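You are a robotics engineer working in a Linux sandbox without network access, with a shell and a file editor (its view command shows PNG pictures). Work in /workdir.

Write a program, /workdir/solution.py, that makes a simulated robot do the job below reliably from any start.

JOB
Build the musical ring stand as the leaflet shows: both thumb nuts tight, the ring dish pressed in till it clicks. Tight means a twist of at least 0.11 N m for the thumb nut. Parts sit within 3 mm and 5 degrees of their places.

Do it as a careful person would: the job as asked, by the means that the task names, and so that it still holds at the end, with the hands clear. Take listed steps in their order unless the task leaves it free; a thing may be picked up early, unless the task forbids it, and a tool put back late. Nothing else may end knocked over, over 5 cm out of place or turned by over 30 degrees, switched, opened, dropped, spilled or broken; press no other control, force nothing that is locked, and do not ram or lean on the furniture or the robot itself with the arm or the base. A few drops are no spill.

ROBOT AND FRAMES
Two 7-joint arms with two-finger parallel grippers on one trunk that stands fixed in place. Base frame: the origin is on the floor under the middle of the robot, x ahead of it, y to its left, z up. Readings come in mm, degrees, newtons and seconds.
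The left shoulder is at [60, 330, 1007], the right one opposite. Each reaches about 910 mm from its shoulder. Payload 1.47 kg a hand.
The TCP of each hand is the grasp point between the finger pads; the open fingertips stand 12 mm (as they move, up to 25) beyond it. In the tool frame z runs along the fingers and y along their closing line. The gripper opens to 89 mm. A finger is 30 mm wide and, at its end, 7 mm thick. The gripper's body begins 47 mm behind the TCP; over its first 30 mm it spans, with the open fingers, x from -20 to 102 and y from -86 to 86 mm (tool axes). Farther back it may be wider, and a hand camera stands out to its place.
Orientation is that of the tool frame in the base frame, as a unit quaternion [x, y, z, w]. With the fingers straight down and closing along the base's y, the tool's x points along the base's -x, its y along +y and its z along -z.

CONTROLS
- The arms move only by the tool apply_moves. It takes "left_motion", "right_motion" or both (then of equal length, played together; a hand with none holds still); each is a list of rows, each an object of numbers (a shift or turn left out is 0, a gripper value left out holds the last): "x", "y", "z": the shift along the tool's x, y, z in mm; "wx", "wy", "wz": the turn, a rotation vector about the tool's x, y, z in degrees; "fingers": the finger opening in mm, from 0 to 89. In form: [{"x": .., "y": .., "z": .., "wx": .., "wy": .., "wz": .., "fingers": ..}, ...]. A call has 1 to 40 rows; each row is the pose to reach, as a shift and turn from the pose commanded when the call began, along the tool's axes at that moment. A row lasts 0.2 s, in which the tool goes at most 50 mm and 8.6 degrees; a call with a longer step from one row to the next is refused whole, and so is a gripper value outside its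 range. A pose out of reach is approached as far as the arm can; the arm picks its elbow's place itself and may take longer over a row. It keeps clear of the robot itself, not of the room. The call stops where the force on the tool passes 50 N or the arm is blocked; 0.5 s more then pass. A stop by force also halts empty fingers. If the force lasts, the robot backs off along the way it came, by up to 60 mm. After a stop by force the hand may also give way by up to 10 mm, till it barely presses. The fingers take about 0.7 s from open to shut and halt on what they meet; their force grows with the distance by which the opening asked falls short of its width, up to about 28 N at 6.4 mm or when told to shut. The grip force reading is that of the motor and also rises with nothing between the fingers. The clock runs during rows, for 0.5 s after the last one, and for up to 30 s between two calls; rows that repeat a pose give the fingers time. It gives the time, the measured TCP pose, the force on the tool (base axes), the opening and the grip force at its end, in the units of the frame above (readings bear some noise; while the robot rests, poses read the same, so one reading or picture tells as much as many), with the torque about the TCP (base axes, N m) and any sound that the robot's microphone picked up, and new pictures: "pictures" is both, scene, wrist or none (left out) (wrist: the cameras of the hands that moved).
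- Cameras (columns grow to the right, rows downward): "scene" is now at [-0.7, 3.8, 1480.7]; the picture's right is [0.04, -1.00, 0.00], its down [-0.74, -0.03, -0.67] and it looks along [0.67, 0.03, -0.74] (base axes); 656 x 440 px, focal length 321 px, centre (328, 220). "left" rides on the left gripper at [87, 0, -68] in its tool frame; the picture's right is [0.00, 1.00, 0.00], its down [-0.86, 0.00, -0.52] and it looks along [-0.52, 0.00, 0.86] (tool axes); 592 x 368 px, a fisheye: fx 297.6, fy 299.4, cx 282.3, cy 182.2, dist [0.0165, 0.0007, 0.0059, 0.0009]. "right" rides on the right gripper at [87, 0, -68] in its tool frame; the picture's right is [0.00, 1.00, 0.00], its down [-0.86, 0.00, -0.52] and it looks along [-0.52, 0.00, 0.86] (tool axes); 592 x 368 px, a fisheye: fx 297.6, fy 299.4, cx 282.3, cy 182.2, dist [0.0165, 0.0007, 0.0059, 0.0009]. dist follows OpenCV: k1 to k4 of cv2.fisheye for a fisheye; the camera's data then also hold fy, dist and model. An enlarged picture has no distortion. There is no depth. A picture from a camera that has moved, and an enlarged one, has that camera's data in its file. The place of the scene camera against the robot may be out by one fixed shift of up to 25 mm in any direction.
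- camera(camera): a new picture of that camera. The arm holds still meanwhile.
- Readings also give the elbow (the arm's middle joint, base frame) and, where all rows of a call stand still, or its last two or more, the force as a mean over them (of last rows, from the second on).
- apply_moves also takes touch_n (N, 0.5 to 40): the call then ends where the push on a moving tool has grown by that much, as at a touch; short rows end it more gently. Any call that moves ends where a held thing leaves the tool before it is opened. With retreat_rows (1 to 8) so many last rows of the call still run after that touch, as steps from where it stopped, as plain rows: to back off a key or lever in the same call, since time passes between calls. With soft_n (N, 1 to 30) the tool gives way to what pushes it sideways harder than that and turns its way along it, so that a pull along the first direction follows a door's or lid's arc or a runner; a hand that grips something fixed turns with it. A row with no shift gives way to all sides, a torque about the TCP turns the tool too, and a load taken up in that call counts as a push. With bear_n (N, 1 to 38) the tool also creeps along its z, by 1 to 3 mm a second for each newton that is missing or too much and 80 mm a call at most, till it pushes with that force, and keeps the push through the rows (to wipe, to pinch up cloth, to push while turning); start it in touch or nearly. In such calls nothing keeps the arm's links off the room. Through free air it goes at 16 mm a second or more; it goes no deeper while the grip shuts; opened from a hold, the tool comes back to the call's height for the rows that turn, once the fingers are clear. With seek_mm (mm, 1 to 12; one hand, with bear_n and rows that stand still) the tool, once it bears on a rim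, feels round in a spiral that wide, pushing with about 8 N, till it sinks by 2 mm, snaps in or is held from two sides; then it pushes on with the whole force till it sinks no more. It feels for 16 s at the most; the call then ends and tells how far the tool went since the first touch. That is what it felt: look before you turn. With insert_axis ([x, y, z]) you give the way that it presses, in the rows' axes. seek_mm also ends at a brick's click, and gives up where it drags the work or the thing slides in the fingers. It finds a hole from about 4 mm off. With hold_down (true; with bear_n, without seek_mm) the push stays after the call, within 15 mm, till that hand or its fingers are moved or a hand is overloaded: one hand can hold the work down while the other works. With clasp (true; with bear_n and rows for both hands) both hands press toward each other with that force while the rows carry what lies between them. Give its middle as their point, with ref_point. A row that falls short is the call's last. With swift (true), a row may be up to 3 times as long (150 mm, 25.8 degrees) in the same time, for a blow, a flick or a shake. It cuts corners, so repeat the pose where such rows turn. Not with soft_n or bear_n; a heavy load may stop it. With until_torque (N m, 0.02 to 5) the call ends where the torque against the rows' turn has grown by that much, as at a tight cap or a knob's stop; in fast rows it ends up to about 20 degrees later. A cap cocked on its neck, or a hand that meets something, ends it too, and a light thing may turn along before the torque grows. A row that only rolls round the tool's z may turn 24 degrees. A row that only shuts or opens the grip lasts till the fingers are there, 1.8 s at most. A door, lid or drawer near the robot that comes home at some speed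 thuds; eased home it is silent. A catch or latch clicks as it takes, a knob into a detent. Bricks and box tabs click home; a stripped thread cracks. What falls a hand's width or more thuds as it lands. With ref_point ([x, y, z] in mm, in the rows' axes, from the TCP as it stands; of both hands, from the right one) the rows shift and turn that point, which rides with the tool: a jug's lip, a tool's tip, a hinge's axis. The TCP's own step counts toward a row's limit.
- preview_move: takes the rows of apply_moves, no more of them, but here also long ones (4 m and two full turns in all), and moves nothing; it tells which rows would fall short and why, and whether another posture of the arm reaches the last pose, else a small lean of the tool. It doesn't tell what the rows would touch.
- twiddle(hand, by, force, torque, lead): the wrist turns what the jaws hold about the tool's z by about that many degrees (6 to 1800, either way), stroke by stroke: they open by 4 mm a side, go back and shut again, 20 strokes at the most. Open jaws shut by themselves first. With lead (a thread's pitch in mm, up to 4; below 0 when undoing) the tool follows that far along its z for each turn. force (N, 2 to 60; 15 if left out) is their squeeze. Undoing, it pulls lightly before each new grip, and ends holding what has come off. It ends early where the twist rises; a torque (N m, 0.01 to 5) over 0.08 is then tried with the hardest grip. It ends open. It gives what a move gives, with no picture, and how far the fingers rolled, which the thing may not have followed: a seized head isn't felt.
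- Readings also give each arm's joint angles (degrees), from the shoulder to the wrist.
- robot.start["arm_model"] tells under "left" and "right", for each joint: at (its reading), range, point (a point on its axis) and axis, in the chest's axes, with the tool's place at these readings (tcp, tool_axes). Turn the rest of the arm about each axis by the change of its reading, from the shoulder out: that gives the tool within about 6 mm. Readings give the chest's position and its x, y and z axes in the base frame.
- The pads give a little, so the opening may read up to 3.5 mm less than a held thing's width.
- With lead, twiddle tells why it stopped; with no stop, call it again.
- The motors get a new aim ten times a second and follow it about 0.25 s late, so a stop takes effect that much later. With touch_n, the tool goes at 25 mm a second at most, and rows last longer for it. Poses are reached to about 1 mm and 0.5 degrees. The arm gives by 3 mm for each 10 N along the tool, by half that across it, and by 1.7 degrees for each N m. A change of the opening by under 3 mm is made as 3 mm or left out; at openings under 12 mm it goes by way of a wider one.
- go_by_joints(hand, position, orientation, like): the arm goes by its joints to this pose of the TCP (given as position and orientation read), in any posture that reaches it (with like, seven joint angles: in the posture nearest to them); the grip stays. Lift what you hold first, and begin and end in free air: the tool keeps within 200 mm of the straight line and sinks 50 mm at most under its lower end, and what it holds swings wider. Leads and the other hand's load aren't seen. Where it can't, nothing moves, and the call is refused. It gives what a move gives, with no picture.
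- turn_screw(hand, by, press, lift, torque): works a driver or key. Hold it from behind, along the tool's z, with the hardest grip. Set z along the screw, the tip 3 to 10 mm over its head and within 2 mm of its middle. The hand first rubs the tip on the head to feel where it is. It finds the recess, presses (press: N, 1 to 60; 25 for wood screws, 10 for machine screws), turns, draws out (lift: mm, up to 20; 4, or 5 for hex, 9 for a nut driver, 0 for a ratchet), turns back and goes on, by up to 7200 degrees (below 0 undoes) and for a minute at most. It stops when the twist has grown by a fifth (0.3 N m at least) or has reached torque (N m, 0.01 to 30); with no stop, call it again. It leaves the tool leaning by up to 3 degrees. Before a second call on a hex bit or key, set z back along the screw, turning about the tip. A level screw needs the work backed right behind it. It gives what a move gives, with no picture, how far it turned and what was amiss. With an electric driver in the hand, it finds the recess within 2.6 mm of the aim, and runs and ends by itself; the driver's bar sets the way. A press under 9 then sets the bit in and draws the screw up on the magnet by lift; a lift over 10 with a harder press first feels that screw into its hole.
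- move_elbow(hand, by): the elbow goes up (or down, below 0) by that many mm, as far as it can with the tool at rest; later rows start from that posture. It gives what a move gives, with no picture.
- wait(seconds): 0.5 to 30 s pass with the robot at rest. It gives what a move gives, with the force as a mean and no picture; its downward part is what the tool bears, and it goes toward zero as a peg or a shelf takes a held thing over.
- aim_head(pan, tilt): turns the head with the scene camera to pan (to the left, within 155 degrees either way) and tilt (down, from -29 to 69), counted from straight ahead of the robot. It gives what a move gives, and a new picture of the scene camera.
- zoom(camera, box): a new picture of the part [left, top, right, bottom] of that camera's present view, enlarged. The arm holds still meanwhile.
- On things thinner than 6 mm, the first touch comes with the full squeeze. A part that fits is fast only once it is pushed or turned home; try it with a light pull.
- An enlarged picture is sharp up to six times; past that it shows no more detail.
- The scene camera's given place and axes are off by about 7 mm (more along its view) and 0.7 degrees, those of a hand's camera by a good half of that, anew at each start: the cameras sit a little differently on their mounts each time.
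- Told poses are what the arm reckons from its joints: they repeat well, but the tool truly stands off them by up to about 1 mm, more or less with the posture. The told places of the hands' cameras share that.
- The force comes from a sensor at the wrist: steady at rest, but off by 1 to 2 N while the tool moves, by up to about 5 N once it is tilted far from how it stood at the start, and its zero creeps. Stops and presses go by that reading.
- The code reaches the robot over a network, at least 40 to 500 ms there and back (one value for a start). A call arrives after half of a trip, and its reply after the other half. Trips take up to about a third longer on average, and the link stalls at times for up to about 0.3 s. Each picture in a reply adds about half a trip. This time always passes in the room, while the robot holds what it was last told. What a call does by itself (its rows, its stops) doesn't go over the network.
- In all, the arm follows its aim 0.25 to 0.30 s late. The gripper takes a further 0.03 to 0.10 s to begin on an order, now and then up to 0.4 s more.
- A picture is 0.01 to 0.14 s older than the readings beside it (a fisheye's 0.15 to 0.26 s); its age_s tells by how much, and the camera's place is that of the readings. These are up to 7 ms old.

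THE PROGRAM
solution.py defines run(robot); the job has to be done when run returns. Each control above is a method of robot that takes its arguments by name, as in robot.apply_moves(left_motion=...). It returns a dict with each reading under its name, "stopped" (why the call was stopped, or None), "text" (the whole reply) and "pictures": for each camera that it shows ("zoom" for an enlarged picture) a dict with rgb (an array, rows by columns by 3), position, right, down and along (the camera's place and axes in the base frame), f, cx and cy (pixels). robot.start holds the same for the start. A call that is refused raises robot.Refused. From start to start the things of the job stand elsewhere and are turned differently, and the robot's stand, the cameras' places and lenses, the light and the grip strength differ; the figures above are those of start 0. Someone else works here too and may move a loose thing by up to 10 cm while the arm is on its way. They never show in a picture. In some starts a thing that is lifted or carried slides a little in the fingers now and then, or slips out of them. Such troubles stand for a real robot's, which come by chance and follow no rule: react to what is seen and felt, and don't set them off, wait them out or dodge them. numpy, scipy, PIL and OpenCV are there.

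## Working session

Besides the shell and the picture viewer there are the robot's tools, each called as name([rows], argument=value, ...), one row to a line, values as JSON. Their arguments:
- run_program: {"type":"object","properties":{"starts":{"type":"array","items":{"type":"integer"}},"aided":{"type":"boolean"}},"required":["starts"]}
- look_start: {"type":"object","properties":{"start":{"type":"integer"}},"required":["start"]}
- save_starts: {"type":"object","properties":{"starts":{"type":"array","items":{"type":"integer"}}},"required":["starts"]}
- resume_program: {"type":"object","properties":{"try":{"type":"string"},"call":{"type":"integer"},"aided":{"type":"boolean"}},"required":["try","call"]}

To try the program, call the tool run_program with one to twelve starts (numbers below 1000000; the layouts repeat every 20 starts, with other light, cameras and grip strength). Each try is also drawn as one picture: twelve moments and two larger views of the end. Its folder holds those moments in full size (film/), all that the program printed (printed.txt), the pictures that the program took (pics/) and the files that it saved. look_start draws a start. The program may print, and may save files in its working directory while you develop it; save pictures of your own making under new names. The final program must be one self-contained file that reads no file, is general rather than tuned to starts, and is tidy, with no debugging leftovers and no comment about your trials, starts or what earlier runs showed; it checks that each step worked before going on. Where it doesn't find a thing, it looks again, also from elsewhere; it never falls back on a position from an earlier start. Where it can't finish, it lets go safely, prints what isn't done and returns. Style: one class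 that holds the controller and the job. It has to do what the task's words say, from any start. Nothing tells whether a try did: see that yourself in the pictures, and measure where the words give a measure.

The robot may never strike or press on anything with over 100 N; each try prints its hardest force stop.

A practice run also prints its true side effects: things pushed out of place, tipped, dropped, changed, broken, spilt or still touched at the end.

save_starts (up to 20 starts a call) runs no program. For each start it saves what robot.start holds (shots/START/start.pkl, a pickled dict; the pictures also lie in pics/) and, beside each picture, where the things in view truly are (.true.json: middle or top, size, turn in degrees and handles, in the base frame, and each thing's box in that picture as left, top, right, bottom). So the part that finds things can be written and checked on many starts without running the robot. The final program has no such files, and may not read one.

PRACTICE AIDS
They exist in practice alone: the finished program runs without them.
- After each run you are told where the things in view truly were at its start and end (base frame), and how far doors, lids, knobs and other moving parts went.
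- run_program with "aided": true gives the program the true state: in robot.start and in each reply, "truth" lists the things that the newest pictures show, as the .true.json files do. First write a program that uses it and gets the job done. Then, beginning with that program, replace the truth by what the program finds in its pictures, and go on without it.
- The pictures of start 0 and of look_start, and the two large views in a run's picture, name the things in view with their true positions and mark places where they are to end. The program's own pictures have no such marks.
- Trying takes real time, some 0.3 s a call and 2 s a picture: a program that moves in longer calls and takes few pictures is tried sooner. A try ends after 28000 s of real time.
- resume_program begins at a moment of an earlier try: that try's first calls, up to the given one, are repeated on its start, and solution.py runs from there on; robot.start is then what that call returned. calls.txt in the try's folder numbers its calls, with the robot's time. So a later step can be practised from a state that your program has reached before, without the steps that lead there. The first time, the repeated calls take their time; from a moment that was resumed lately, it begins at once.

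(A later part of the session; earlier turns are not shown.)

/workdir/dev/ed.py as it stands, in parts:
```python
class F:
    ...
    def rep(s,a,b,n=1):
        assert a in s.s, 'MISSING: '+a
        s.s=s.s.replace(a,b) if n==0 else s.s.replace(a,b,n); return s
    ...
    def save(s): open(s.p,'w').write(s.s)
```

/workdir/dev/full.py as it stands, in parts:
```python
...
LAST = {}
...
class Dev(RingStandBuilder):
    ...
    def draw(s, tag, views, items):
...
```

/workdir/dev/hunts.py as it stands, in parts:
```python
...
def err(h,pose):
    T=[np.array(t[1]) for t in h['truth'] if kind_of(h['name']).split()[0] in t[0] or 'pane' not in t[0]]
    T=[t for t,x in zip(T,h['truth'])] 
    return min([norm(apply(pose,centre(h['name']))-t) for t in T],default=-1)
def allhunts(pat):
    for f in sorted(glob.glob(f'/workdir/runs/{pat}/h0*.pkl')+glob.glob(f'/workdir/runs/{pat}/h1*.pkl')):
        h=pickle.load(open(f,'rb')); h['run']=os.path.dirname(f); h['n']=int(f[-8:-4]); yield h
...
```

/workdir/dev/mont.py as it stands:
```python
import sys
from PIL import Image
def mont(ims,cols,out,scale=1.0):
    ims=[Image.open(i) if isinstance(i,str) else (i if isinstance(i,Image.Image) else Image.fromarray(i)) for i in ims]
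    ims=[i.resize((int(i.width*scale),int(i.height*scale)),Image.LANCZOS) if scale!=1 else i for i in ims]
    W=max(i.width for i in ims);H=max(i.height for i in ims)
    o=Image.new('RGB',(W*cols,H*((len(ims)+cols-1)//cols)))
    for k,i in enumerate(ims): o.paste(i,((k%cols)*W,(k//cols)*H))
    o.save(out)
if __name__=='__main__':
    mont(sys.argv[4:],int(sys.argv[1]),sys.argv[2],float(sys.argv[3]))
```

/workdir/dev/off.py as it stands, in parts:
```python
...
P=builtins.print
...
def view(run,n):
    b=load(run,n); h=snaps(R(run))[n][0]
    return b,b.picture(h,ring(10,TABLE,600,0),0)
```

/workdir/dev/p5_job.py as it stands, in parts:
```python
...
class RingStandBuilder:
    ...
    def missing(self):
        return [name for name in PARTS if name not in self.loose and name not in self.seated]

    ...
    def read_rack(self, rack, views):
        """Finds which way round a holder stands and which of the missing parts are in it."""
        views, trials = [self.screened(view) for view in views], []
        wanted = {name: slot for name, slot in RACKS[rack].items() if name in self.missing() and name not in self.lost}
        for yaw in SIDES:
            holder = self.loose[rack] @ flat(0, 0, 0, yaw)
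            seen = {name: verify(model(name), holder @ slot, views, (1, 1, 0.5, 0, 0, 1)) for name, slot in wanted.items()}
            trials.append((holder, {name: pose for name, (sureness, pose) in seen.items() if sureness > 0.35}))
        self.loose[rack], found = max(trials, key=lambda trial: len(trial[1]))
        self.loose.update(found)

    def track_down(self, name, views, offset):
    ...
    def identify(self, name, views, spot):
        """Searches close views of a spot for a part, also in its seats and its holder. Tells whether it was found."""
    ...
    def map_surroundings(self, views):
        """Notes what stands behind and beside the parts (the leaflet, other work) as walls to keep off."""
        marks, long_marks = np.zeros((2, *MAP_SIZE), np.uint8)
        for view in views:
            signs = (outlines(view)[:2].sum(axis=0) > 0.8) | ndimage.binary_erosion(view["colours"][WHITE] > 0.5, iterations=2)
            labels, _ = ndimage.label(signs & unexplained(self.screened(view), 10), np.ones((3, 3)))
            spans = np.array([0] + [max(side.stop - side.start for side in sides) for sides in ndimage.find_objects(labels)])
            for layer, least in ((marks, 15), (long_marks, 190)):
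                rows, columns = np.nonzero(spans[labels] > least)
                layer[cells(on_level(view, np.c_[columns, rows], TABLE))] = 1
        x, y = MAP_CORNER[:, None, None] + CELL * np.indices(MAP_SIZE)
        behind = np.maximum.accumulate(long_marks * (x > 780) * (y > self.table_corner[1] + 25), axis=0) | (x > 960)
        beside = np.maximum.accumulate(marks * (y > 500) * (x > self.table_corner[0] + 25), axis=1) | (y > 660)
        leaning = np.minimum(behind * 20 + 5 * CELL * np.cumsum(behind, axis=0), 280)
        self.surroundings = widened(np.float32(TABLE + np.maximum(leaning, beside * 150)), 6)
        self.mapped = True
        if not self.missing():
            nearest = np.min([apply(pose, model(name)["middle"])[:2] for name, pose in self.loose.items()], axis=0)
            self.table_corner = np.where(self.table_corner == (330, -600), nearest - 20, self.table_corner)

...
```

```bash
cd /workdir; cat dev/tail.py dev/off.py dev/sv.py dev/hunts.py dev/ed.py dev/mk.sh dev/x1.py dev/x3.py
```

```text
# ---- development only ----
import pickle, os, time, traceback, sys
np.set_printoptions(precision=2, suppress=True, linewidth=170)
_fit, _locate = fit, locate
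LAST = {}
_print = print
def print(*a, **k):
    e = sys.exc_info()[1]
    if e is not None and type(e) is not RuntimeError:
        with open('log.txt', 'a') as f: f.write(traceback.format_exc())
        a += (type(e).__name__,)
    with open('log.txt', 'a') as f: _print(*a, **k, file=f)
    if not k and 'on purpose' not in str(a): _print(f"[{LAST.get('n')}]", *[str(x).replace('Trouble: the ', '')[:150] for x in a])
def fit(shape, pose, views, spread, reach=4.0, axes=None):
    out = _fit(shape, pose, views, spread, reach, axes)
    LAST['fit'] = (shape, out[0], views, out[1], pose)
    return out
def locate(shape, pose, views, spread, axes):
    out = _locate(shape, pose, views, spread, axes)
    LAST['fit'] = (shape, out[0], views, out[1], pose)
    return out
_recognise = recognise
def recognise(kind, views, *a):
    out = _recognise(kind, views, *a); LAST['rec'] = (views, out)
    return out
def things(t):
    if isinstance(t, dict): return [t] if 'centre' in t and 'name' in t else [x for v in t.values() for x in things(v)]
    return [x for v in t for x in things(v)] if isinstance(t, (list, tuple)) else []
class Dev(RingStandBuilder):
    n = 0; pics = 0; verbose = True
    def log(s, *a):
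        with open('log.txt', 'a') as f: _print(f"[{s.n} {s.state['t']:.0f}s]", *a, file=f)
    def call(s, control, **kw):
        r = super().call(control, **kw); s.n += 1; LAST['n'] = s.n
        if control == 'zoom':
            s.raw = r['pictures']['zoom']['rgb']
        elif r.get('stopped') or control in ('twiddle',) or r.get('heard') or 'seek_mm' in kw:
            h = kw.get('hand') or ('left' if 'left_motion' in kw else 'right')
            extra = {k: (v[:70] if k == 'stopped' else v) for k, v in r.items() if not k.startswith(('left', 'right', 'chest', 'head', 'pictures', 'text', 'truth', 'stopped in')) and k != 't' and v is not None}
            if ('changed by as much' in str(r.get('stopped')) or 'torque grew' in str(r.get('stopped'))) and len(extra) == 1: return r
            s.log(' ', control, h, str(extra)[:400], 'F', r.get(h + '_ft_force'), 'T', r.get(h + '_ft_torque'), 'w', r.get(h + '_opening'))
        return r
    def picture(s, *a):
        v = super().picture(*a); v['rgb'] = s.raw; v['n'] = s.n
        if not hasattr(s, 'offline'):
            d = {k: getattr(s, k) for k in ('aim', 'mounts', 'whites', 'loose', 'seated', 'held', 'table_corner', 'lost', 'fast', 'last_seen')}
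            d['state'] = {k: x for k, x in s.state.items() if k.endswith(('opening', 'position', 'orientation', 'angles'))}
            with open('snaps.pkl', 'ab') as f: pickle.dump((s.n, a[0], d), f)
        return v
    def draw(s, tag, views, items):
        ims = []
        for v in views:
            im = np.ascontiguousarray(v['rgb'][:, :, ::-1])
            for name, pose in items:
                for u, w in visible_edges(s.looks_of(name), pose, s.screened(v, name))[1]:
                    cv2.circle(im, (int(u * 16), int(w * 16)), 10, (255, 255, 0), -1, cv2.LINE_AA, 4)
            ims.append(im)
        cv2.imwrite(f"o{s.n:04d}_{tag.replace(' ', '')}.jpg", np.hstack(ims), [cv2.IMWRITE_JPEG_QUALITY, 88])
    def stereo(s, hand, name):
        r = super().stereo(hand, name); s.views = r[1]; s.pshare = LAST['fit'][3]; s.pdiff = untwist(inv(LAST['fit'][4]) @ LAST['fit'][1])
        return r
    def gauge_held(s, tool, views):
        before = s.held['pose']; name = s.held['name']; ok = super().gauge_held(tool, views)
        c = before @ s.held['contact']; mono = sys._getframe(1).f_code.co_name == 'set_down'
        s.log('  gauge', name, len(views), f"share {LAST['fit'][3]:.2f}", 'mono' if mono else f"plinth {s.pshare:.2f} {s.pdiff[[0, 1, 2, 5]]}", 'inhand', untwist(inv(c) @ s.held['pose'] @ s.held['contact']))
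        s.draw('gauge' + name, views, ([] if mono else [('plinth', s.loose['plinth'])]) + [(name, tool @ s.held['pose'])])
        return ok
    def hunt(s, name, spot):
        t0 = time.process_time(); LAST.pop('rec', None); ok = super().hunt(name, spot)
        if 'rec' in LAST:
            views, (sure, pose) = LAST['rec']
            s.log('hunt', name, spot[:2].round(), ok, f'{sure:.2f}', apply(pose, model(name)['middle']).round(), pose[2, :3], 'seated' * (name in s.seated), f'{time.process_time() - t0:.0f}s')
            s.draw('hunt' + name, views, [(name, pose)])
            tru = [(t['name'], t['centre'], t.get('size')) for t in things(s.state.get('truth')) if norm(np.array(t['centre'][:2]) - spot[:2]) < 170 and name.rstrip(' 1234').split()[-1] in t['name']]
            s.log('  truth', tru)
            pickle.dump(dict(name=name, spot=spot, calls=[v['n'] for v in views], pose=pose, sure=sure, truth=tru, surroundings=np.uint8(s.surroundings > TABLE)), open(f'h{s.n:04d}.pkl', 'wb'))
        return ok
    def detect(s, name, views):
        ok = super().detect(name, views)
        if not ok or s.seated: s.log('  detect', name, ok, round(LAST['rec'][1][0], 2), LAST['rec'][1][1][:3, 3])
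        return ok
    def inspect(s, hand, name):
        try: super().inspect(hand, name)
        finally:
            s.log('  inspect', name, f"{LAST['fit'][3]:.2f}", untwist(inv(LAST['fit'][4]) @ LAST['fit'][1]))
            s.draw('inspect' + name, s.views, [('plinth', s.loose['plinth']), (name, LAST['fit'][1])])
    def refine(s, name, view):
        before = s.loose[name]; ok = super().refine(name, view); s.rshare = LAST['fit'][3]
        if name != 'plinth' or not ok or sys._getframe(2).f_code.co_name in ('take', 'set_down'):
            s.log('  look', name, ok, f'{s.rshare:.2f}', np.array(gap_between(before, s.loose[name])))
            s.draw('look' + name, [view], [(name, s.loose[name])])
        return ok
    def route(s, name, *a, **k):
        t0 = time.time(); p = super().route(name, *a, **k)
        if p is None: s.log('route', name, None)
        else:
            tl = lambda P: np.array([*P[:3, 3], np.degrees(np.arctan2(P[1, 0], P[0, 0])), np.degrees(np.arcsin(np.clip(P[2, 0], -1, 1)))]).round()
            s.log('route', name, p[0], 'pick', tl(s.loose[name] @ p[1]['pose']), 'place', tl(p[2] @ p[1]['pose']), 'w', p[1]['width'], p[3], f'{time.time() - t0:.1f}s')
        return p
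    def build_in(s, name):
        super().build_in(name); s.save(name)
    def put_in(s, name):
        if name in ('cover', 'dish'): s.save('pre' + name)
        return super().put_in(name)
    def lower(s, hand, goal, force=4.0):
        d = super().lower(hand, goal, force); s.log('  lower', round(d, 1), s.state[hand + '_ft_force']); return d
    def grip(s, hand, opening):
        super().grip(hand, opening)
        if opening == 0 and sys._getframe(1).f_code.co_name == 'take': s.log('  grip', s.state[hand + '_opening'], s.state[hand + '_finger_force'], s.state[hand + '_ft_force'], untwist(inv(sys._getframe(1).f_locals['tool']) @ s.tool(hand))[:3])
    def swing_to(s, hand, pose):
        if s.loose: s.log('  swing', hand, s.state[hand + '_joint angles'], pose[:3, 3], getattr(s, 'last_short', None))
        super().swing_to(hand, pose)
    def calibrate(s, hand):
        try: return super().calibrate(hand)
        finally: s.log('cal', hand, f"{LAST['fit'][3]:.2f}", untwist(inv(MOUNT) @ s.mounts[hand]))
    def regrip_nut(s, hand, name):
        r = super().regrip_nut(hand, name); print(f" z{s.seated[name][2, 3]:.1f}", end=''); return r
    def roll(s, hand, angle, *a, **k):
        r = super().roll(hand, angle, *a, **k)
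        if angle == 2: print(f" T{s.state[hand + '_ft_torque'][2]:.2f}/F{s.state[hand + '_ft_force'][2]:.0f}", end='')
        return r
    def play(s, hand, steps, *a, **k):
        goal = s.aim[hand] @ twist(steps[-1]); ok = super().play(hand, steps, *a, **k)
        if not ok and not k: s.log('  short', hand, goal[:3, 3], s.tool(hand)[:3, 3], np.array(gap_between(goal, s.tool(hand))), s.state[hand + '_joint angles'], str(s.state['stopped'])[:150])
        return ok
    def overview(s, *a):
        v = super().overview(*a); s.views = (getattr(s, 'views', []) + [v])[-4:]; LAST['survey'] = s.views; return v
    def survey(s, offset):
        t0 = time.process_time(); super().survey(offset)
        s.draw('survey', LAST['survey'], list(s.parts().items()))
        s.log('survey', f'{time.process_time() - t0:.0f}s', s.missing(), s.table_corner, {n: p[:2, 3].round().tolist() for n, p in s.loose.items() if n in LOOSE})
    KEEP = ('aim', 'lenses', 'mounts', 'whites', 'table_corner', 'surroundings', 'loose', 'seated', 'held', 'arms', 'n')
    def save(s, tag):
        d = {k: getattr(s, k) for k in s.__dict__ if k not in ('robot', 'views', 'raw', 'state', 'mishaps')}
        d['state'] = {k: v for k, v in s.state.items() if k != 'pictures'}
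        pickle.dump(d, open(f"s{s.n:04d}_{tag.replace(' ', '')}.pkl", 'wb')); s.log('=== saved', tag)
    @classmethod
    def load(c, robot, path):
        s = c.__new__(c); s.__dict__.update(lost=set(), fast=set(), last_seen={}, mapped=True); s.__dict__.update(pickle.load(open(path, 'rb'))); s.robot = robot
        s.mishaps = (RuntimeError, ValueError, LookupError, robot.Refused); s.grasps = {kind: [dict(grasp) for grasp in grasps] for kind, grasps in GRASPS.items()}
        return s
"""offline replay of vision: b=load(run,n) ; v=view(b,run,n)"""
from full import *
import json,glob,copy,re,builtins
P=builtins.print
from PIL import Image
from mont import mont
def pic(run,n):
    run=R(run); calls=[int(l.split()[0]) for l in open(run+'/calls.txt') if l.split()[-1]=='zoom']
    pics=sorted(glob.glob(run+'/pics/*_zoom.png'),key=lambda f:int(f.split('/')[-1].split('_')[0]))
    return pics[calls.index(n)-len(calls)]
class Fake:
    Refused=KeyError
    def __init__(s,run): s.run=run; s.queue=[]
    def zoom(s,camera,box):
        f=pic(s.run,s.queue.pop(0)); p=json.load(open(f[:-3]+'json')); p['rgb']=np.array(Image.open(f).convert('RGB'))
        return {'pictures':{'zoom':p}}
@functools.lru_cache(4)
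def snaps(run):
    out={}
    with open(run+'/snaps.pkl','rb') as f:
        while True:
            try: n,h,d=pickle.load(f); out[n]=(h,d)
            except EOFError: return out
def R(run): return run if '/' in run else glob.glob(f'/workdir/runs/{run}*')[0]
def load(run,n,queue=()):
    run=R(run); saves=sorted(glob.glob(run+'/s0*.pkl')) or sorted(glob.glob('/workdir/runs/029_start101/s0*.pkl')); early=[f for f in saves if int(f.split('/')[-1][1:5])<=n] or saves[:1]
    b=Dev.load(Fake(run),early[-1]); b.offline=True
    if os.path.exists(run+'/snaps.pkl'):
        d=copy.deepcopy(snaps(run)[n][1]); st=d.pop('state'); b.__dict__.update(d); b.state.update(st)
    b.robot.queue=list(queue) or [n]; b.n=n-1
    os.makedirs('/tmp/off',exist_ok=True); os.chdir('/tmp/off')
    return b
def view(run,n):
    b=load(run,n); h=snaps(R(run))[n][0]
    return b,b.picture(h,ring(10,TABLE,600,0),0)
"""first surveys offline: python3 sv.py run..."""
import sys; sys.path.insert(0,'/workdir/dev')
from off import *
import full
cv2.setNumThreads(1)
def centre(name): c=model(name)['corners']; return (c.max(0)+c.min(0))/2
def truth(run):
    k=int(R(run).split('start')[1])%20; T={}
    for f in glob.glob(f'/workdir/shots/{k}/pics/*.true.json'):
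        for t in json.load(open(f))['things']: T[(t['name'],tuple(t['centre']))]=t
    return list(T.values())
def zooms(run): return [int(l.split()[0]) for l in open(R(run)+'/calls.txt') if l.split()[-1]=='zoom']
def first(run):
    n=int(re.search(r'\[(\d+) \d+s\]\s+(survey|detect)',open(R(run)+'/log.txt').read()).group(1))
    ns=[z for z in zooms(run) if z<=n][-4:]; vs=[]
    for k in ns: b,v=view(run,k); vs.append(v)
    b.loose={}; b.seated={}; b.held=None; b.lost=set(); b.last_seen={}; b.mapped=False; b.table_corner=np.array([330.,-600.]); b.surroundings[:]=TABLE
    return b,vs
if __name__=='__main__':
  for run in sys.argv[1:]:
    b,vs=first(run); sure={}; d0=b.detect; t0=time.time()
    def det(name,views): ok=d0(name,views); sure[name]=LAST['rec'][1][0]; return ok
    _v=full.verify; rack=[]
    def ver(k,p,v,sp):
        r=_v(k,p,v,sp)
        if sp==(1, 1, 0.5, 0, 0, 1): rack.append(round(r[0]*10))
        return r
    full.verify=ver; b.detect=det; b.take_stock(vs); T=truth(run); out=[]
    for name in LOOSE:
        e=min(norm(apply(b.loose[name],centre(name))-t['centre']) for t in T+[dict(name=name,centre=0)] if kind_of(name) in t['name']) if name in b.loose else -1
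        out.append(f"{name[:3]} {sure[name]:.2f}/{e:.0f}"+('^' if 'nut' in name and name in b.loose and abs(b.loose[name][2,2])>.5 else ''))
    P(run[-12:],' '.join(out),b.missing(),b.table_corner,*rack,f'{time.time()-t0:.0f}s',flush=True)
    full.verify=_v
    if not b.missing(): b.map_surroundings(vs)
    b.n=int(R(run).split('start')[1])+1000*int(R(run).split('/')[-1][1:3]); b.draw('survey',vs,list(b.parts().items())); np.save(f'sur{b.n}.npy',b.height_map().astype(np.float16))
import sys; sys.path.insert(0,'/workdir/dev')
from off import *
import builtins; P=builtins.print
def centre(name): c=model(name)['corners']; return (c.max(0)+c.min(0))/2
def err(h,pose):
    T=[np.array(t[1]) for t in h['truth'] if kind_of(h['name']).split()[0] in t[0] or 'pane' not in t[0]]
    T=[t for t,x in zip(T,h['truth'])] 
    return min([norm(apply(pose,centre(h['name']))-t) for t in T],default=-1)
def allhunts(pat):
    for f in sorted(glob.glob(f'/workdir/runs/{pat}/h0*.pkl')+glob.glob(f'/workdir/runs/{pat}/h1*.pkl')):
        h=pickle.load(open(f,'rb')); h['run']=os.path.dirname(f); h['n']=int(f[-8:-4]); yield h
if __name__=='__main__':
    last=None
    for h in allhunts(sys.argv[1]):
        key=(h['run'],h['name'])
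        if key!=last: P('\n'+h['run'][-7:].split('t')[-1],h['name'],end=': ')
        last=key; P(f"{h['n']}:{h['sure']:.2f}/{err(h,h['pose']):.0f}",end=' ')
class F:
    def __init__(s,p): s.p='/workdir/dev/'+p; s.s=open(s.p).read()
    def rep(s,a,b,n=1):
        assert a in s.s, 'MISSING: '+a
        s.s=s.s.replace(a,b) if n==0 else s.s.replace(a,b,n); return s
    def between(s,a,b,new):
        i=s.s.index(a); j=s.s.index(b,i); s.s=s.s[:i]+new+s.s[j:]; return s
    def save(s): open(s.p,'w').write(s.s)
#!/bin/sh
cd /workdir/dev
cat p1_geo.py p2_parts.py p3_find.py p4_arm.py > geo.py
cat p1_geo.py p2_parts.py p3_find.py p4_arm.py p5_job.py tail.py > full.py
cat full.py $1 > ../solution.py
python3 -c "import ast;ast.parse(open('../solution.py').read())"
def run(robot):
    Dev(robot).build()
ATTEMPTS = 5
class Dropper(Dev):
    def travel(s, hand, goal, fingers=None):
        if s.holds(hand) and s.held['name'] not in s.dropped and s.rng.random() < 0.8:
            held = s.held; s.dropped.add(held['name'])
            way = s.way_to(hand, goal, round(s.state[hand + '_opening'])); way = [way[0], *way, way[-1], goal]
            k = s.rng.integers(1, len(way) - 1)
            s.follow(hand, way[:k]); s.held = None
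            s.follow(hand, way[k:k + 3], fingers=min(89, held['width'] + 16)); s.held = held
            s.lose(held['name'], f'was dropped on purpose at {k}/{len(way)}')
        super().travel(hand, goal, fingers)
def run(robot):
    b = Dropper(robot); b.dropped = {'plinth'}; b.rng = np.random.default_rng(int(abs(robot.start['right_position'][1]) * 10))
    try: b.get_ready(); b.persist(b.place_plinth); b.save('plinth')
    except RuntimeError: return print('FAILED plinth')
    for n in ORDER:
        try: b.persist(b.build_in, n)
        except RuntimeError:
            print('FAILED', n)
            if 'pane' not in n: break
            PARTS.remove(n)
    b.stand_clear(); print('END')
```

```bash
cd /workdir/dev; export OPENBLAS_NUM_THREADS=1; sh mk.sh x1.py; python3 sv.py 029_start108; cat /tmp/v1.py; ls /tmp/off | grep 108 | head
```

```text
029_start108 pli 1.36/1 cov 1.37/1 pan 1.19/2 pil 1.36/1050 mov 1.09/2 nut 1.18/2 nut 1.17/2 dis 0.32/-1 ['dish'] [ 414. -316.] 1 1 -1 -1 9 9 10 7 12 12 12 12 0 0 7 9 27s
import sys; sys.path.insert(0,'/workdir/dev')
from mc import *
def top(b,name):
    h=b.height_map(name); im=cv2.cvtColor(np.uint8(np.clip(255-(h-TABLE)*2-40*(h>TABLE),0,255)),cv2.COLOR_GRAY2BGR)
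    x,y=MAP_CORNER[:,None,None]+CELL*np.indices(MAP_SIZE); im[((x<b.table_corner[0])|(y<b.table_corner[1]))&(h<=TABLE)]=(255,220,200)
    im[cells(apply(b.loose[name],np.vstack([model(name)['edges'][:,:3],model(name)['faces'][:,:3]])))]=(0,0,255)
    return im[80:390,150:620][::-1,::-1]
if __name__=='__main__':
    ims=[]
    for name,run,ri,p,yaw in [('pillar 3','025_start3',0,(658,-175),94),('pillar 3','023_start17',0,(551,-166),-38),('pillar 3','025_start3',0,(586,-102),164),('pillar 3','023_start17',0,(522,-48),28),('short pane 2','025_start3',0,(588,72),-171),('dish','025_start5',1,(663,-69),-149-180),('dish','025_start8',1,(627,54),-72),('movement','025_start7',0,(839,-139),152),('dish','025_start5',1,(663,-69),-149)]:
        b=state(run,name); b.loose[name]=flat(*p,0,yaw)@model(name)['rests'][ri][0]; ims.append(top(b,name))
    cv2.imwrite('/tmp/m.png',np.vstack([np.hstack(ims[i:i+3]) for i in (0,3,6)]))
o29108_survey.jpg
sur29108.npy
```

View /tmp/off/o29108_survey.jpg

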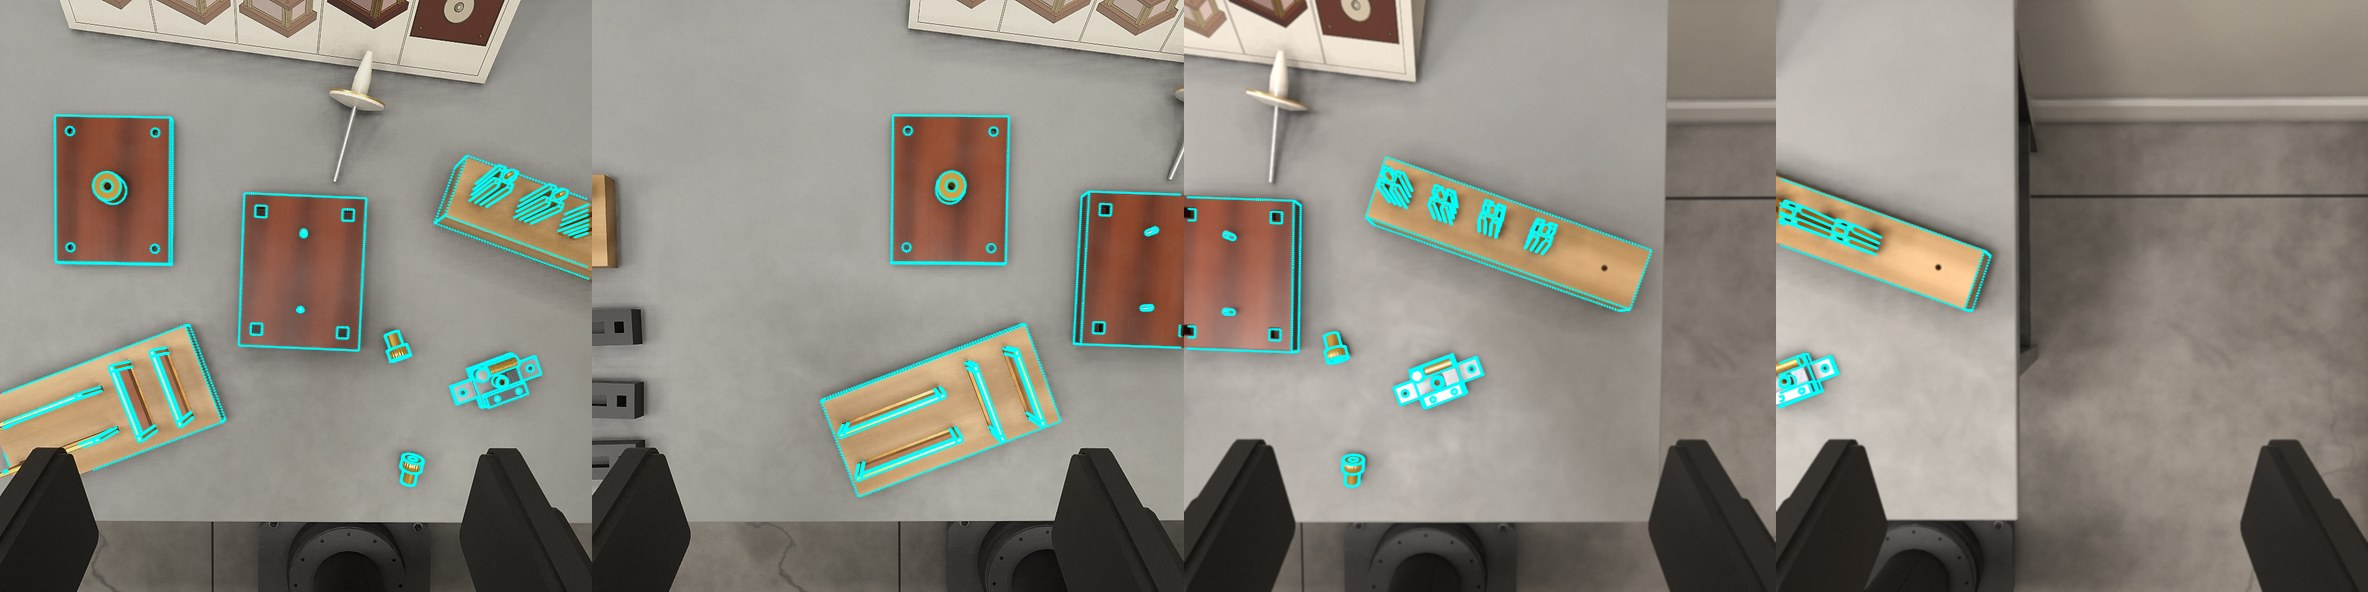

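```bash
cd /workdir/dev; export OPENBLAS_NUM_THREADS=1; cat > /tmp/e1.py <<'E'
import sys; sys.path.insert(0,'/workdir/dev')
from ed import F
f=F('p5_job.py')
f.rep("""| (x > 960)
        beside""","""| (x > 960)
        if self.missing():
            behind = cv2.morphologyEx(behind, cv2.MORPH_OPEN, np.ones((1, 65)))
        beside""")
f.save()
E
python3 /tmp/e1.py; sh mk.sh x1.py; (python3 sv.py 029_start108 029_start105 029_start106 > /tmp/a.txt &  python3 sv.py 025_start8 029_start107 029_start100 > /tmp/b.txt; wait); cat /tmp/a.txt /tmp/b.txt
```

```text
029_start108 pli 1.36/1 cov 1.37/1 pan 1.19/2 pil 1.36/1050 mov 1.09/2 nut 1.18/1 nut 1.17/2 dis 0.85/3 [] [ 414. -316.] 1 1 -1 -1 9 9 10 7 12 12 12 12 0 0 7 9 26s
029_start105 pli 1.30/1 cov 1.28/1 pan 1.25/1 pil 1.33/0 mov 1.09/0 nut 1.08/1 nut 0.97/1 dis 0.90/2 [] [ 464. -416.] 2 2 0 1 12 10 10 10 0 0 5 5 11 11 12 11 24s
029_start106 pli 1.33/1 cov 1.37/1 pan 1.13/1 pil 1.39/988 mov 1.17/2 nut 1.20/1 nut 1.17/2 dis 1.20/0 [] [ 330. -418.] 9 10 10 10 1 0 -2 -1 -2 -1 8 8 12 11 12 12 24s
025_start8 pli 1.38/1 cov 1.37/1 pan 1.19/1 pil 1.34/1049 mov 1.16/1 nut 1.18/1 nut 1.15/2 dis 1.04/3 [] [ 414. -318.] 1 1 0 -1 9 8 11 8 12 12 12 12 -1 -1 8 7 26sTraceback (most recent call last):
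  File "/workdir/dev/sv.py", line 21, in <module>
    b,vs=first(run); sure={}; d0=b.detect; t0=time.time()
         ~~~~~^^^^^
  File "/workdir/dev/sv.py", line 15, in first
    ns=[z for z in zooms(run) if z<=n][-4:]; vs=[]
                   ~~~~~^^^^^
  File "/workdir/dev/sv.py", line 12, in zooms
    def zooms(run): return [int(l.split()[0]) for l in open(R(run)+'/calls.txt') if l.split()[-1]=='zoom']
                                                       ~~~~^^^^^^^^^^^^^^^^^^^^^
FileNotFoundError: [Errno 2] No such file or directory: '/workdir/runs/029_start107/calls.txt'
```

```bash
cd /workdir/dev; export OPENBLAS_NUM_THREADS=1; cat > /tmp/e1.py <<'E'
import sys; sys.path.insert(0,'/workdir/dev')
from ed import F
f=F('p5_job.py')
f.rep("""            trials.append((holder, {name: pose for name, (sureness, pose) in seen.items() if sureness > 0.35}))
        self.loose[rack], found = max(trials, key=lambda trial: len(trial[1]))
        self.loose.update(found)
""","""            trials.append((sum(max(0.3, sureness) for sureness, _ in seen.values()), holder, seen))
        _, self.loose[rack], seen = max(trials, key=lambda trial: trial[0])
        self.loose.update({name: pose for name, (sureness, pose) in seen.items() if sureness > 0.4})
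""")
f.save()
E
python3 /tmp/e1.py; sh mk.sh x1.py; python3 hunts.py '028_*'; echo; python3 hunts.py '029_*'; ls /workdir/runs | tail -30 | tr '\n' ' '; du -sh /workdir/runs; df -h /workdir | tail -1
```

```text
1 movement: 78:0.59/7 
1 nut 1: 175:1.14/3 
1 nut 2: 328:1.13/2 
1 long pane 1: 506:0.77/0 
1 long pane 2: 513:0.80/5 
1 short pane 2: 521:0.82/2 
1 pillar 1: 529:1.18/2 
1 pillar 4: 627:1.17/1 
1 long pane 1: 684:0.95/1 
1 long pane 2: 737:1.08/2 756:1.04/2 775:1.00/2 794:0.80/1 
1 short pane 1: 823:1.04/1 858:0.59/29 882:1.03/2 
1 cover: 932:1.30/2 
1 plinth: 980:0.12/90 988:-0.04/67 996:0.19/93 
1 cover: 1004:1.28/1 
1 plinth: 1023:-0.01/86 1031:0.03/91 1039:-0.03/100 
1 cover: 1046:1.24/2 
1 plinth: 1067:0.11/106 1075:-0.05/78 1083:0.10/89 
1 cover: 1090:1.30/2 
17 movement: 78:1.16/2 
17 nut 1: 161:0.82/8 185:0.64/6 193:0.09/-1 200:0.19/-1 
17 nut 2: 221:0.32/6 228:0.05/-1 235:0.12/-1 382:-0.03/183 402:-0.03/-1 409:0.03/-1 416:0.18/-1 437:0.00/50 444:0.00/-1 451:0.10/-1 471:-0.04/-1 
2 movement: 75:1.22/1 
2 nut 1: 145:0.40/133 
2 nut 2: 324:1.08/2 
2 pillar 1: 486:1.21/2 
2 pillar 2: 557:1.29/2 
2 pillar 3: 614:1.22/3 
2 pillar 4: 624:1.27/2 
2 long pane 2: 752:0.47/32 761:0.93/2 781:0.92/2 800:0.90/2 
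2 short pane 1: 847:0.67/102 855:0.61/100 863:0.61/102 885:0.56/102 914:0.67/101 921:0.00/-1 927:0.03/-1 
2 short pane 2: 977:0.29/811 985:0.64/761 1004:0.51/800 1031:0.69/-1 1038:0.14/-1 1042:0.00/-1 1064:0.60/-1 
2 cover: 1101:1.27/2 1132:1.34/2 
2 dish: 1186:1.03/1 
4 movement: 74:1.23/2 
4 nut 1: 130:0.59/6 170:0.95/2 
4 nut 2: 302:0.15/35 309:0.12/-1 315:0.13/-1 336:0.52/16 343:0.05/-1 347:0.05/-1 367:0.15/38 376:-0.10/-1 398:0.46/36 405:0.13/-1 411:0.14/-1 
7 nut 1: 60:0.69/12 
7 movement: 110:1.25/2 140:1.26/1 
7 nut 2: 342:1.27/1 386:1.16/1 
7 pillar 1: 569:0.53/7 596:1.18/1 
7 pillar 2: 650:0.88/3 694:1.24/1 
7 pillar 3: 773:0.25/9 783:0.51/-1 790:0.58/-1 810:0.71/8 820:0.46/-1 827:0.55/-1 847:0.57/10 858:0.43/-1 865:0.53/-1 885:0.27/14 896:0.50/-1 903:0.57/-1 
9 nut 1: 112:0.21/207 
9 nut 2: 285:1.00/1 316:0.51/6 
9 pillar 1: 497:1.01/3 546:1.28/2 
9 pillar 2: 603:1.20/2 
9 pillar 3: 665:1.05/4 
9 pillar 4: 744:0.61/11 755:0.33/-1 762:0.18/-1 785:1.14/3 
9 long pane 1: 859:1.01/3 878:0.37/39 909:0.36/41 933:1.03/3 
9 short pane 1: 987:0.91/3 1027:0.86/2 
9 short pane 2: 1037:0.94/2 
9 short pane 1: 1075:0.87/2 1117:0.87/2 
9 short pane 2: 1173:0.81/4 1215:0.55/2 1256:0.89/2 1298:0.87/2 
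9 dish: 1397:1.08/3 1430:1.11/4 1470:0.84/2 

100 nut 1: 51:1.12/-1 
101 nut 1: 118:1.14/-1 
101 nut 2: 290:1.00/-1 
102 short pane 1: 481:0.80/-1 524:0.51/-1 529:0.30/-1 533:0.00/-1 569:0.56/-1 603:0.18/-1 622:0.41/-1 632:0.11/-1 636:0.29/-1 672:0.49/-1 
103 nut 2: 237:1.14/-1 265:1.11/-1 288:1.06/-1 
104 dish: 36:0.49/-1 
105 nut 1: 50:0.38/-1 57:0.50/-1 65:0.50/-1 
105 nut 2: 264:0.51/-1 288:0.66/-1 312:0.46/-1 320:0.50/-1 328:0.50/-1 366:0.60/-1 375:0.65/-1 384:0.48/-1 422:0.67/-1 447:0.46/-1 
105 short pane 1: 757:0.77/-1 
105 plinth: 830:0.97/-1 
105 cover: 838:1.33/-1 
106 dish: 870:1.08/-1 
107 nut 1: 138:0.19/-1 
108 nut 1: 140:1.07/-1 
108 short pane 1: 508:0.84/-1 
108 plinth: 533:1.01/-1 
108 short pane 1: 541:1.03/-1 
108 plinth: 586:0.99/-1 
108 short pane 1: 593:0.42/-1 599:0.06/-1 619:0.43/-1 
108 plinth: 639:1.00/-1 661:1.00/-1 
108 short pane 1: 668:0.26/-1 
108 plinth: 687:1.00/-1 
108 short pane 1: 695:0.28/-1 
108 plinth: 715:0.97/-1 
108 short pane 1: 722:0.25/-1 726:-0.05/-1 746:0.29/-1 024_start17 025_start0 025_start10 025_start3 025_start5 025_start7 025_start8 026_start1 026_start17 026_start18 026_start2 026_start4 026_start9 027_start7 028_start1 028_start17 028_start2 028_start4 028_start7 028_start9 029_start100 029_start101 029_start102 029_start103 029_start104 029_start105 029_start106 029_start107 029_start108 029_start109 3.6G	/workdir/runs
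/dev/vda        252G  5.1G   77G   7% /
```

```bash
cd /workdir/dev; export OPENBLAS_NUM_THREADS=1; cat > ht.py <<'E'
"""identify offline on saved hunts: python3 ht.py pattern part nparts [n...]"""
import sys; sys.path.insert(0,'/workdir/dev')
from hunts import *
cv2.setNumThreads(1)
def redo(h):
    vs=[]
    for k in h['calls']: b,v=view(h['run'],k); vs.append(v)
    b.last_seen=getattr(b,'last_seen',{}); b.last_seen={k:v for k,v in b.last_seen.items() if np.shape(v)==(4,4)}
    b.loose.pop(h['name'],None); b.seated.pop(h['name'],None)
    t0=time.time(); ok=b.identify(h['name'],vs,h['spot']); views,(sure,pose)=LAST['rec']
    b.n=h['n']; b.draw('h'+h['run'].split('t')[-1],views,[(h['name'],pose)])
    return sure,pose,time.time()-t0,b
if __name__=='__main__':
    H=[h for h in allhunts(sys.argv[1]) if len(sys.argv)<5 or str(h['n']) in sys.argv[4:]]
    for h in H[int(sys.argv[2])::int(sys.argv[3])]:
        try: sure,pose,t,b=redo(h)
        except Exception as e: P(h['run'].split('t')[-1],h['n'],h['name'],'ERR',repr(e)[:80],flush=True); continue
        P(h['run'].split('t')[-1],h['n'],h['name'].replace(' ',''),f"{h['sure']:.2f}/{err(h,h['pose']):.0f} -> {sure:.2f}/{err(h,pose):.0f} {t:.0f}s",'S'*(h['name'] in b.seated),flush=True)
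E
(python3 ht.py '028_*' 0 2 > /tmp/a.txt 2>&1 &  python3 ht.py '028_*' 1 2 > /tmp/b.txt 2>&1; wait); cat /tmp/a.txt /tmp/b.txt | sort -k1,1n -k2,2n | paste - - | expand -t 50
```

```text
Still running in the background as job /tmp/bash_jobs.1000/a76fe15e8126 (pid 14358).
```

```bash
cat /tmp/a.txt /tmp/b.txt | sort -k1,1n -k2,2n | sed 's/ -> />/; s/0\././g' | paste - - - | expand -t 42
```

```text
1 78 movement .59/7>1.16/2 9s             1 175 nut1 1.14/3>1.19/3 9s               1 328 nut2 1.13/2>1.23/2 5s 
1 506 longpane1 .77/0>1.08/2 15s          1 513 longpane2 .80/5>.95/5 16s           1 521 shortpane2 .82/2>.98/2 10s 
1 529 pillar1 1.18/2>1.25/2 5s            1 627 pillar4 1.17/1>1.18/3 9s            1 684 longpane1 .95/1>1.05/1 11s 
1 737 longpane2 1.08/2>1.23/2 11s         1 756 longpane2 1.04/2>1.24/2 12s         1 775 longpane2 1.00/2>1.16/2 19s 
1 794 longpane2 .80/1>1.26/2 14s          1 823 shortpane1 1.04/1>1.04/1 10s        1 858 shortpane1 .59/29>1.05/2 15s 
1 882 shortpane1 1.03/2>1.09/2 9s         1 932 cover 1.30/2>1.33/2 10s             1 980 plinth .12/90>.52/55 26s 
1 988 plinth -.04/67>.39/64 25s           1 996 plinth .19/93>.31/78 31s            1 1004 cover 1.28/1>1.21/1 13s 
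1 1023 plinth -.01/86>.51/54 20s          1 1031 plinth .03/91>.37/59 23s           1 1039 plinth -.03/100>.40/58 24s 
1 1046 cover 1.24/2>1.21/2 16s            1 1067 plinth .11/106>-.05/141 24s        1 1075 plinth -.05/78>.59/53 22s 
1 1083 plinth .10/89>.42/62 24s           1 1090 cover 1.30/2>1.17/2 16s            2 75 movement 1.22/1>1.23/1 7s 
2 145 nut1 .40/133>.73/136 7s             2 324 nut2 1.08/2>1.22/2 4s               2 486 pillar1 1.21/2>1.24/2 5s 
2 557 pillar2 1.29/2>1.27/2 9s            2 614 pillar3 1.22/3>1.08/3 8s            2 624 pillar4 1.27/2>1.19/1 7s 
2 752 longpane2 .47/32>.69/119 13s        2 761 longpane2 .93/2>1.07/2 16s          2 781 longpane2 .92/2>1.06/2 11s 
2 800 longpane2 .90/2>1.11/2 14s          2 847 shortpane1 .67/102>.72/102 10s      2 855 shortpane1 .61/100>.92/1 13s 
2 863 shortpane1 .61/102>1.15/1 13s       2 885 shortpane1 .56/102>.51/105 12s      2 914 shortpane1 .67/101>.76/102 11s 
2 921 shortpane1 .00/-1>.36/-1 5s         2 927 shortpane1 .03/-1>.17/-1 15s        2 977 shortpane2 .29/811>.62/870 14s 
2 985 shortpane2 .64/761>.47/867 14s      2 1004 shortpane2 .51/800>.77/855 12s     2 1031 shortpane2 .69/-1>.77/-1 11s 
2 1038 shortpane2 .14/-1>.37/-1 5s        2 1042 shortpane2 .00/-1>.01/-1 12s       2 1064 shortpane2 .60/-1>.48/-1 12s 
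2 1101 cover 1.27/2>1.33/2 14s            2 1132 cover 1.34/2>1.34/2 10s            2 1186 dish 1.03/1>1.24/1 9s 
4 74 movement 1.23/2>1.25/2 7s            4 130 nut1 .59/6>1.25/2 8s                4 170 nut1 .95/2>1.19/2 3s 
4 302 nut2 .15/35>1.13/1 9s               4 309 nut2 .12/-1>-.40/-1 10s             4 315 nut2 .13/-1>-.40/-1 10s 
4 336 nut2 .52/16>1.17/1 11s              4 343 nut2 .05/-1>.25/-1 7s               4 347 nut2 .05/-1>-.04/-1 3s 
4 367 nut2 .15/38>1.11/1 11s              4 376 nut2 -.10/-1>-.15/-1 6s             4 398 nut2 .46/36>1.12/2 11s 
4 405 nut2 .13/-1>-.38/-1 10s             4 411 nut2 .14/-1>-.40/-1 10s             7 60 nut1 .69/12>1.27/3 4s 
7 110 movement 1.25/2>1.27/2 7s           7 140 movement 1.26/1>1.27/1 8s           7 342 nut2 1.27/1>1.30/1 4s 
7 386 nut2 1.16/1>1.26/1 3s               7 569 pillar1 .53/7>1.36/8 8s             7 596 pillar1 1.18/1>1.33/1 5s 
7 650 pillar2 .88/3>1.30/4 11s            7 694 pillar2 1.24/1>1.30/1 8s            7 773 pillar3 .25/9>.96/0 7s 
7 783 pillar3 .51/-1>-.22/-1 7s           7 790 pillar3 .58/-1>.09/-1 6s            7 810 pillar3 .71/8>1.21/1 8s 
7 820 pillar3 .46/-1>-.19/-1 7s           7 827 pillar3 .55/-1>.11/-1 8s            7 847 pillar3 .57/10>1.28/1 12s 
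7 858 pillar3 .43/-1>-.04/-1 6s           7 865 pillar3 .53/-1>.09/-1 7s            7 885 pillar3 .27/14>1.21/1 8s 
7 896 pillar3 .50/-1>-.01/-1 8s           7 903 pillar3 .57/-1>.14/-1 8s            9 112 nut1 .21/207>.67/212 10s 
9 285 nut2 1.00/1>1.17/2 4s               9 316 nut2 .51/6>1.19/2 5s                9 497 pillar1 1.01/3>1.19/3 10s 
9 546 pillar1 1.28/2>1.30/2 8s            9 603 pillar2 1.20/2>1.27/2 6s            9 665 pillar3 1.05/4>1.17/1 8s 
9 744 pillar4 .61/11>1.23/4 10s           9 755 pillar4 .33/-1>.18/-1 11s           9 762 pillar4 .18/-1>-.32/-1 6s 
9 785 pillar4 1.14/3>1.24/3 10s           9 859 longpane1 1.01/3>1.11/3 17s         9 878 longpane1 .37/39>1.11/3 15s 
9 909 longpane1 .36/41>1.11/3 15s         9 933 longpane1 1.03/3>1.13/3 15s         9 987 shortpane1 .91/3>1.04/2 11s 
9 1027 shortpane1 .86/2>1.06/2 15s        9 1037 shortpane2 .94/2>1.04/2 11s        9 1075 shortpane1 .87/2>1.01/2 15s 
9 1117 shortpane1 .87/2>1.04/2 16s        9 1173 shortpane2 .81/4>1.07/4 13s        9 1215 shortpane2 .55/2>.97/2 10s 
9 1256 shortpane2 .89/2>1.02/2 18s        9 1298 shortpane2 .87/2>1.04/2 16s        9 1397 dish 1.08/3>1.19/3 9s 
9 1430 dish 1.11/4>1.23/4 10s             9 1470 dish .84/2>.93/2 9s                17 78 movement 1.16/2>1.24/2 7s 
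17 161 nut1 .82/8>1.23/3 7s               17 185 nut1 .64/6>1.22/1 5s               17 193 nut1 .09/-1>.18/-1 11s 
17 200 nut1 .19/-1>.02/-1 8s              17 221 nut2 .32/6>.55/71 7s               17 228 nut2 .05/-1>.08/-1 10s 
17 235 nut2 .12/-1>-.33/-1 9s             17 382 nut2 -.03/183>.27/149 6s           17 402 nut2 -.03/-1>.33/-1 8s 
17 409 nut2 .03/-1>.15/-1 9s              17 416 nut2 .18/-1>-.05/-1 10s            17 437 nut2 .00/50>.55/58 7s 
17 444 nut2 .00/-1>.08/-1 11s             17 451 nut2 .10/-1>-.32/-1 9s             17 471 nut2 -.04/-1>.28/-1 7s 
```

```bash
cd /tmp/off; python3 /workdir/dev/mont.py 2 /tmp/m.png 0.55 o0980_h1.jpg o0145_h2.jpg o0752_h2.jpg o0847_h2.jpg o0885_h2.jpg o0221_h17.jpg o0437_h17.jpg o0112_h9.jpg; grep -a -A1 -E "^\[(145|752|847) " /workdir/runs/028_start2/log.txt | grep -a -A1 hunt; grep -a -A1 -E "^\[(221|437) " /workdir/runs/028_start17/log.txt | grep -a -A1 hunt;  grep -a -A1 -E "^\[(112) " /workdir/runs/028_start9/log.txt | grep -a -A1 hunt
```

```text
[145 378s] hunt nut 1 [554.   5.] False 0.40 [538.   7. 777.] [ 0.49 -0.82  0.28]  7s
[145 378s]   truth [('thumb nut', [668.0, 10.0, 749.0], [21.0, 21.0, 27.0])]
--
[752 1763s] hunt long pane 2 [509. -34.] False 0.47 [520. 105. 766.] [ 0.04 -0.18 -0.98]  6s
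[752 1763s]   truth [('long pane', [514.0, 85.0, 742.0], [105.0, 4.0, 54.0]), ('long pane', [532.0, 37.0, 788.0], [105.0, 4.0, 54.0])]
--
[761 1802s] hunt long pane 2 [472. 110.] True 0.93 [515.  86. 741.] [0.01 1.   0.  ]  6s
--
[847 2167s] hunt short pane 1 [479.  77.] False 0.67 [530.  84. 742.] [ 0.04 -1.   -0.03]  6s
[847 2167s]   truth [('long pane', [514.0, 85.0, 742.0], [105.0, 4.0, 54.0]), ('long pane', [532.0, 37.0, 788.0], [105.0, 4.0, 54.0]), ('short pane', [525.0, 180.0, 774.0], [75.0, 4.0, 54.0]), ('short pane', [333.0, 20.0, 2.0], [75.0, 4.0, 54.0]), ('pane holder', [530.0, 222.0, 749.0], [220.0, 105.0, 18.0])]
--
[855 2200s] hunt short pane 1 [471. 110.] False 0.61 [530.  84. 746.] [ 0.15 -0.99 -0.01]  5s
[221 609s] hunt nut 2 [ 444. -108.] False 0.32 [ 436. -130.  749.] [-0.91 -0.2   0.38]  6s
[221 609s]   truth [('thumb nut', [433.0, -125.0, 750.0], [21.0, 21.0, 27.0]), ('thumb nut', [567.0, 8.0, 770.0], [21.0, 21.0, 27.0])]
--
[228 632s] hunt nut 2 [ 917. -139.] False 0.05 [ 930. -301.  753.] [-0.66 -0.67 -0.33]  7s
--
[437 1144s] hunt nut 2 [ 444. -108.] False 0.00 [522.  24. 755.] [-0.7  -0.15 -0.7 ]  7s
[437 1144s]   truth [('thumb nut', [472.0, 46.0, 778.0], [21.0, 21.0, 27.0]), ('thumb nut', [566.0, 7.0, 770.0], [21.0, 21.0, 27.0])]
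--
[444 1168s] hunt nut 2 [ 917. -139.] False 0.00 [ 927. -284.  749.] [0.02 0.94 0.34]  7s
[112 298s] hunt nut 1 [ 496. -136.] False 0.21 [531. -17. 772.] [ 0.92  0.24 -0.31]  7s
[112 298s]   truth [('thumb nut', [458.0, -210.0, 749.0], [21.0, 21.0, 27.0])]
```

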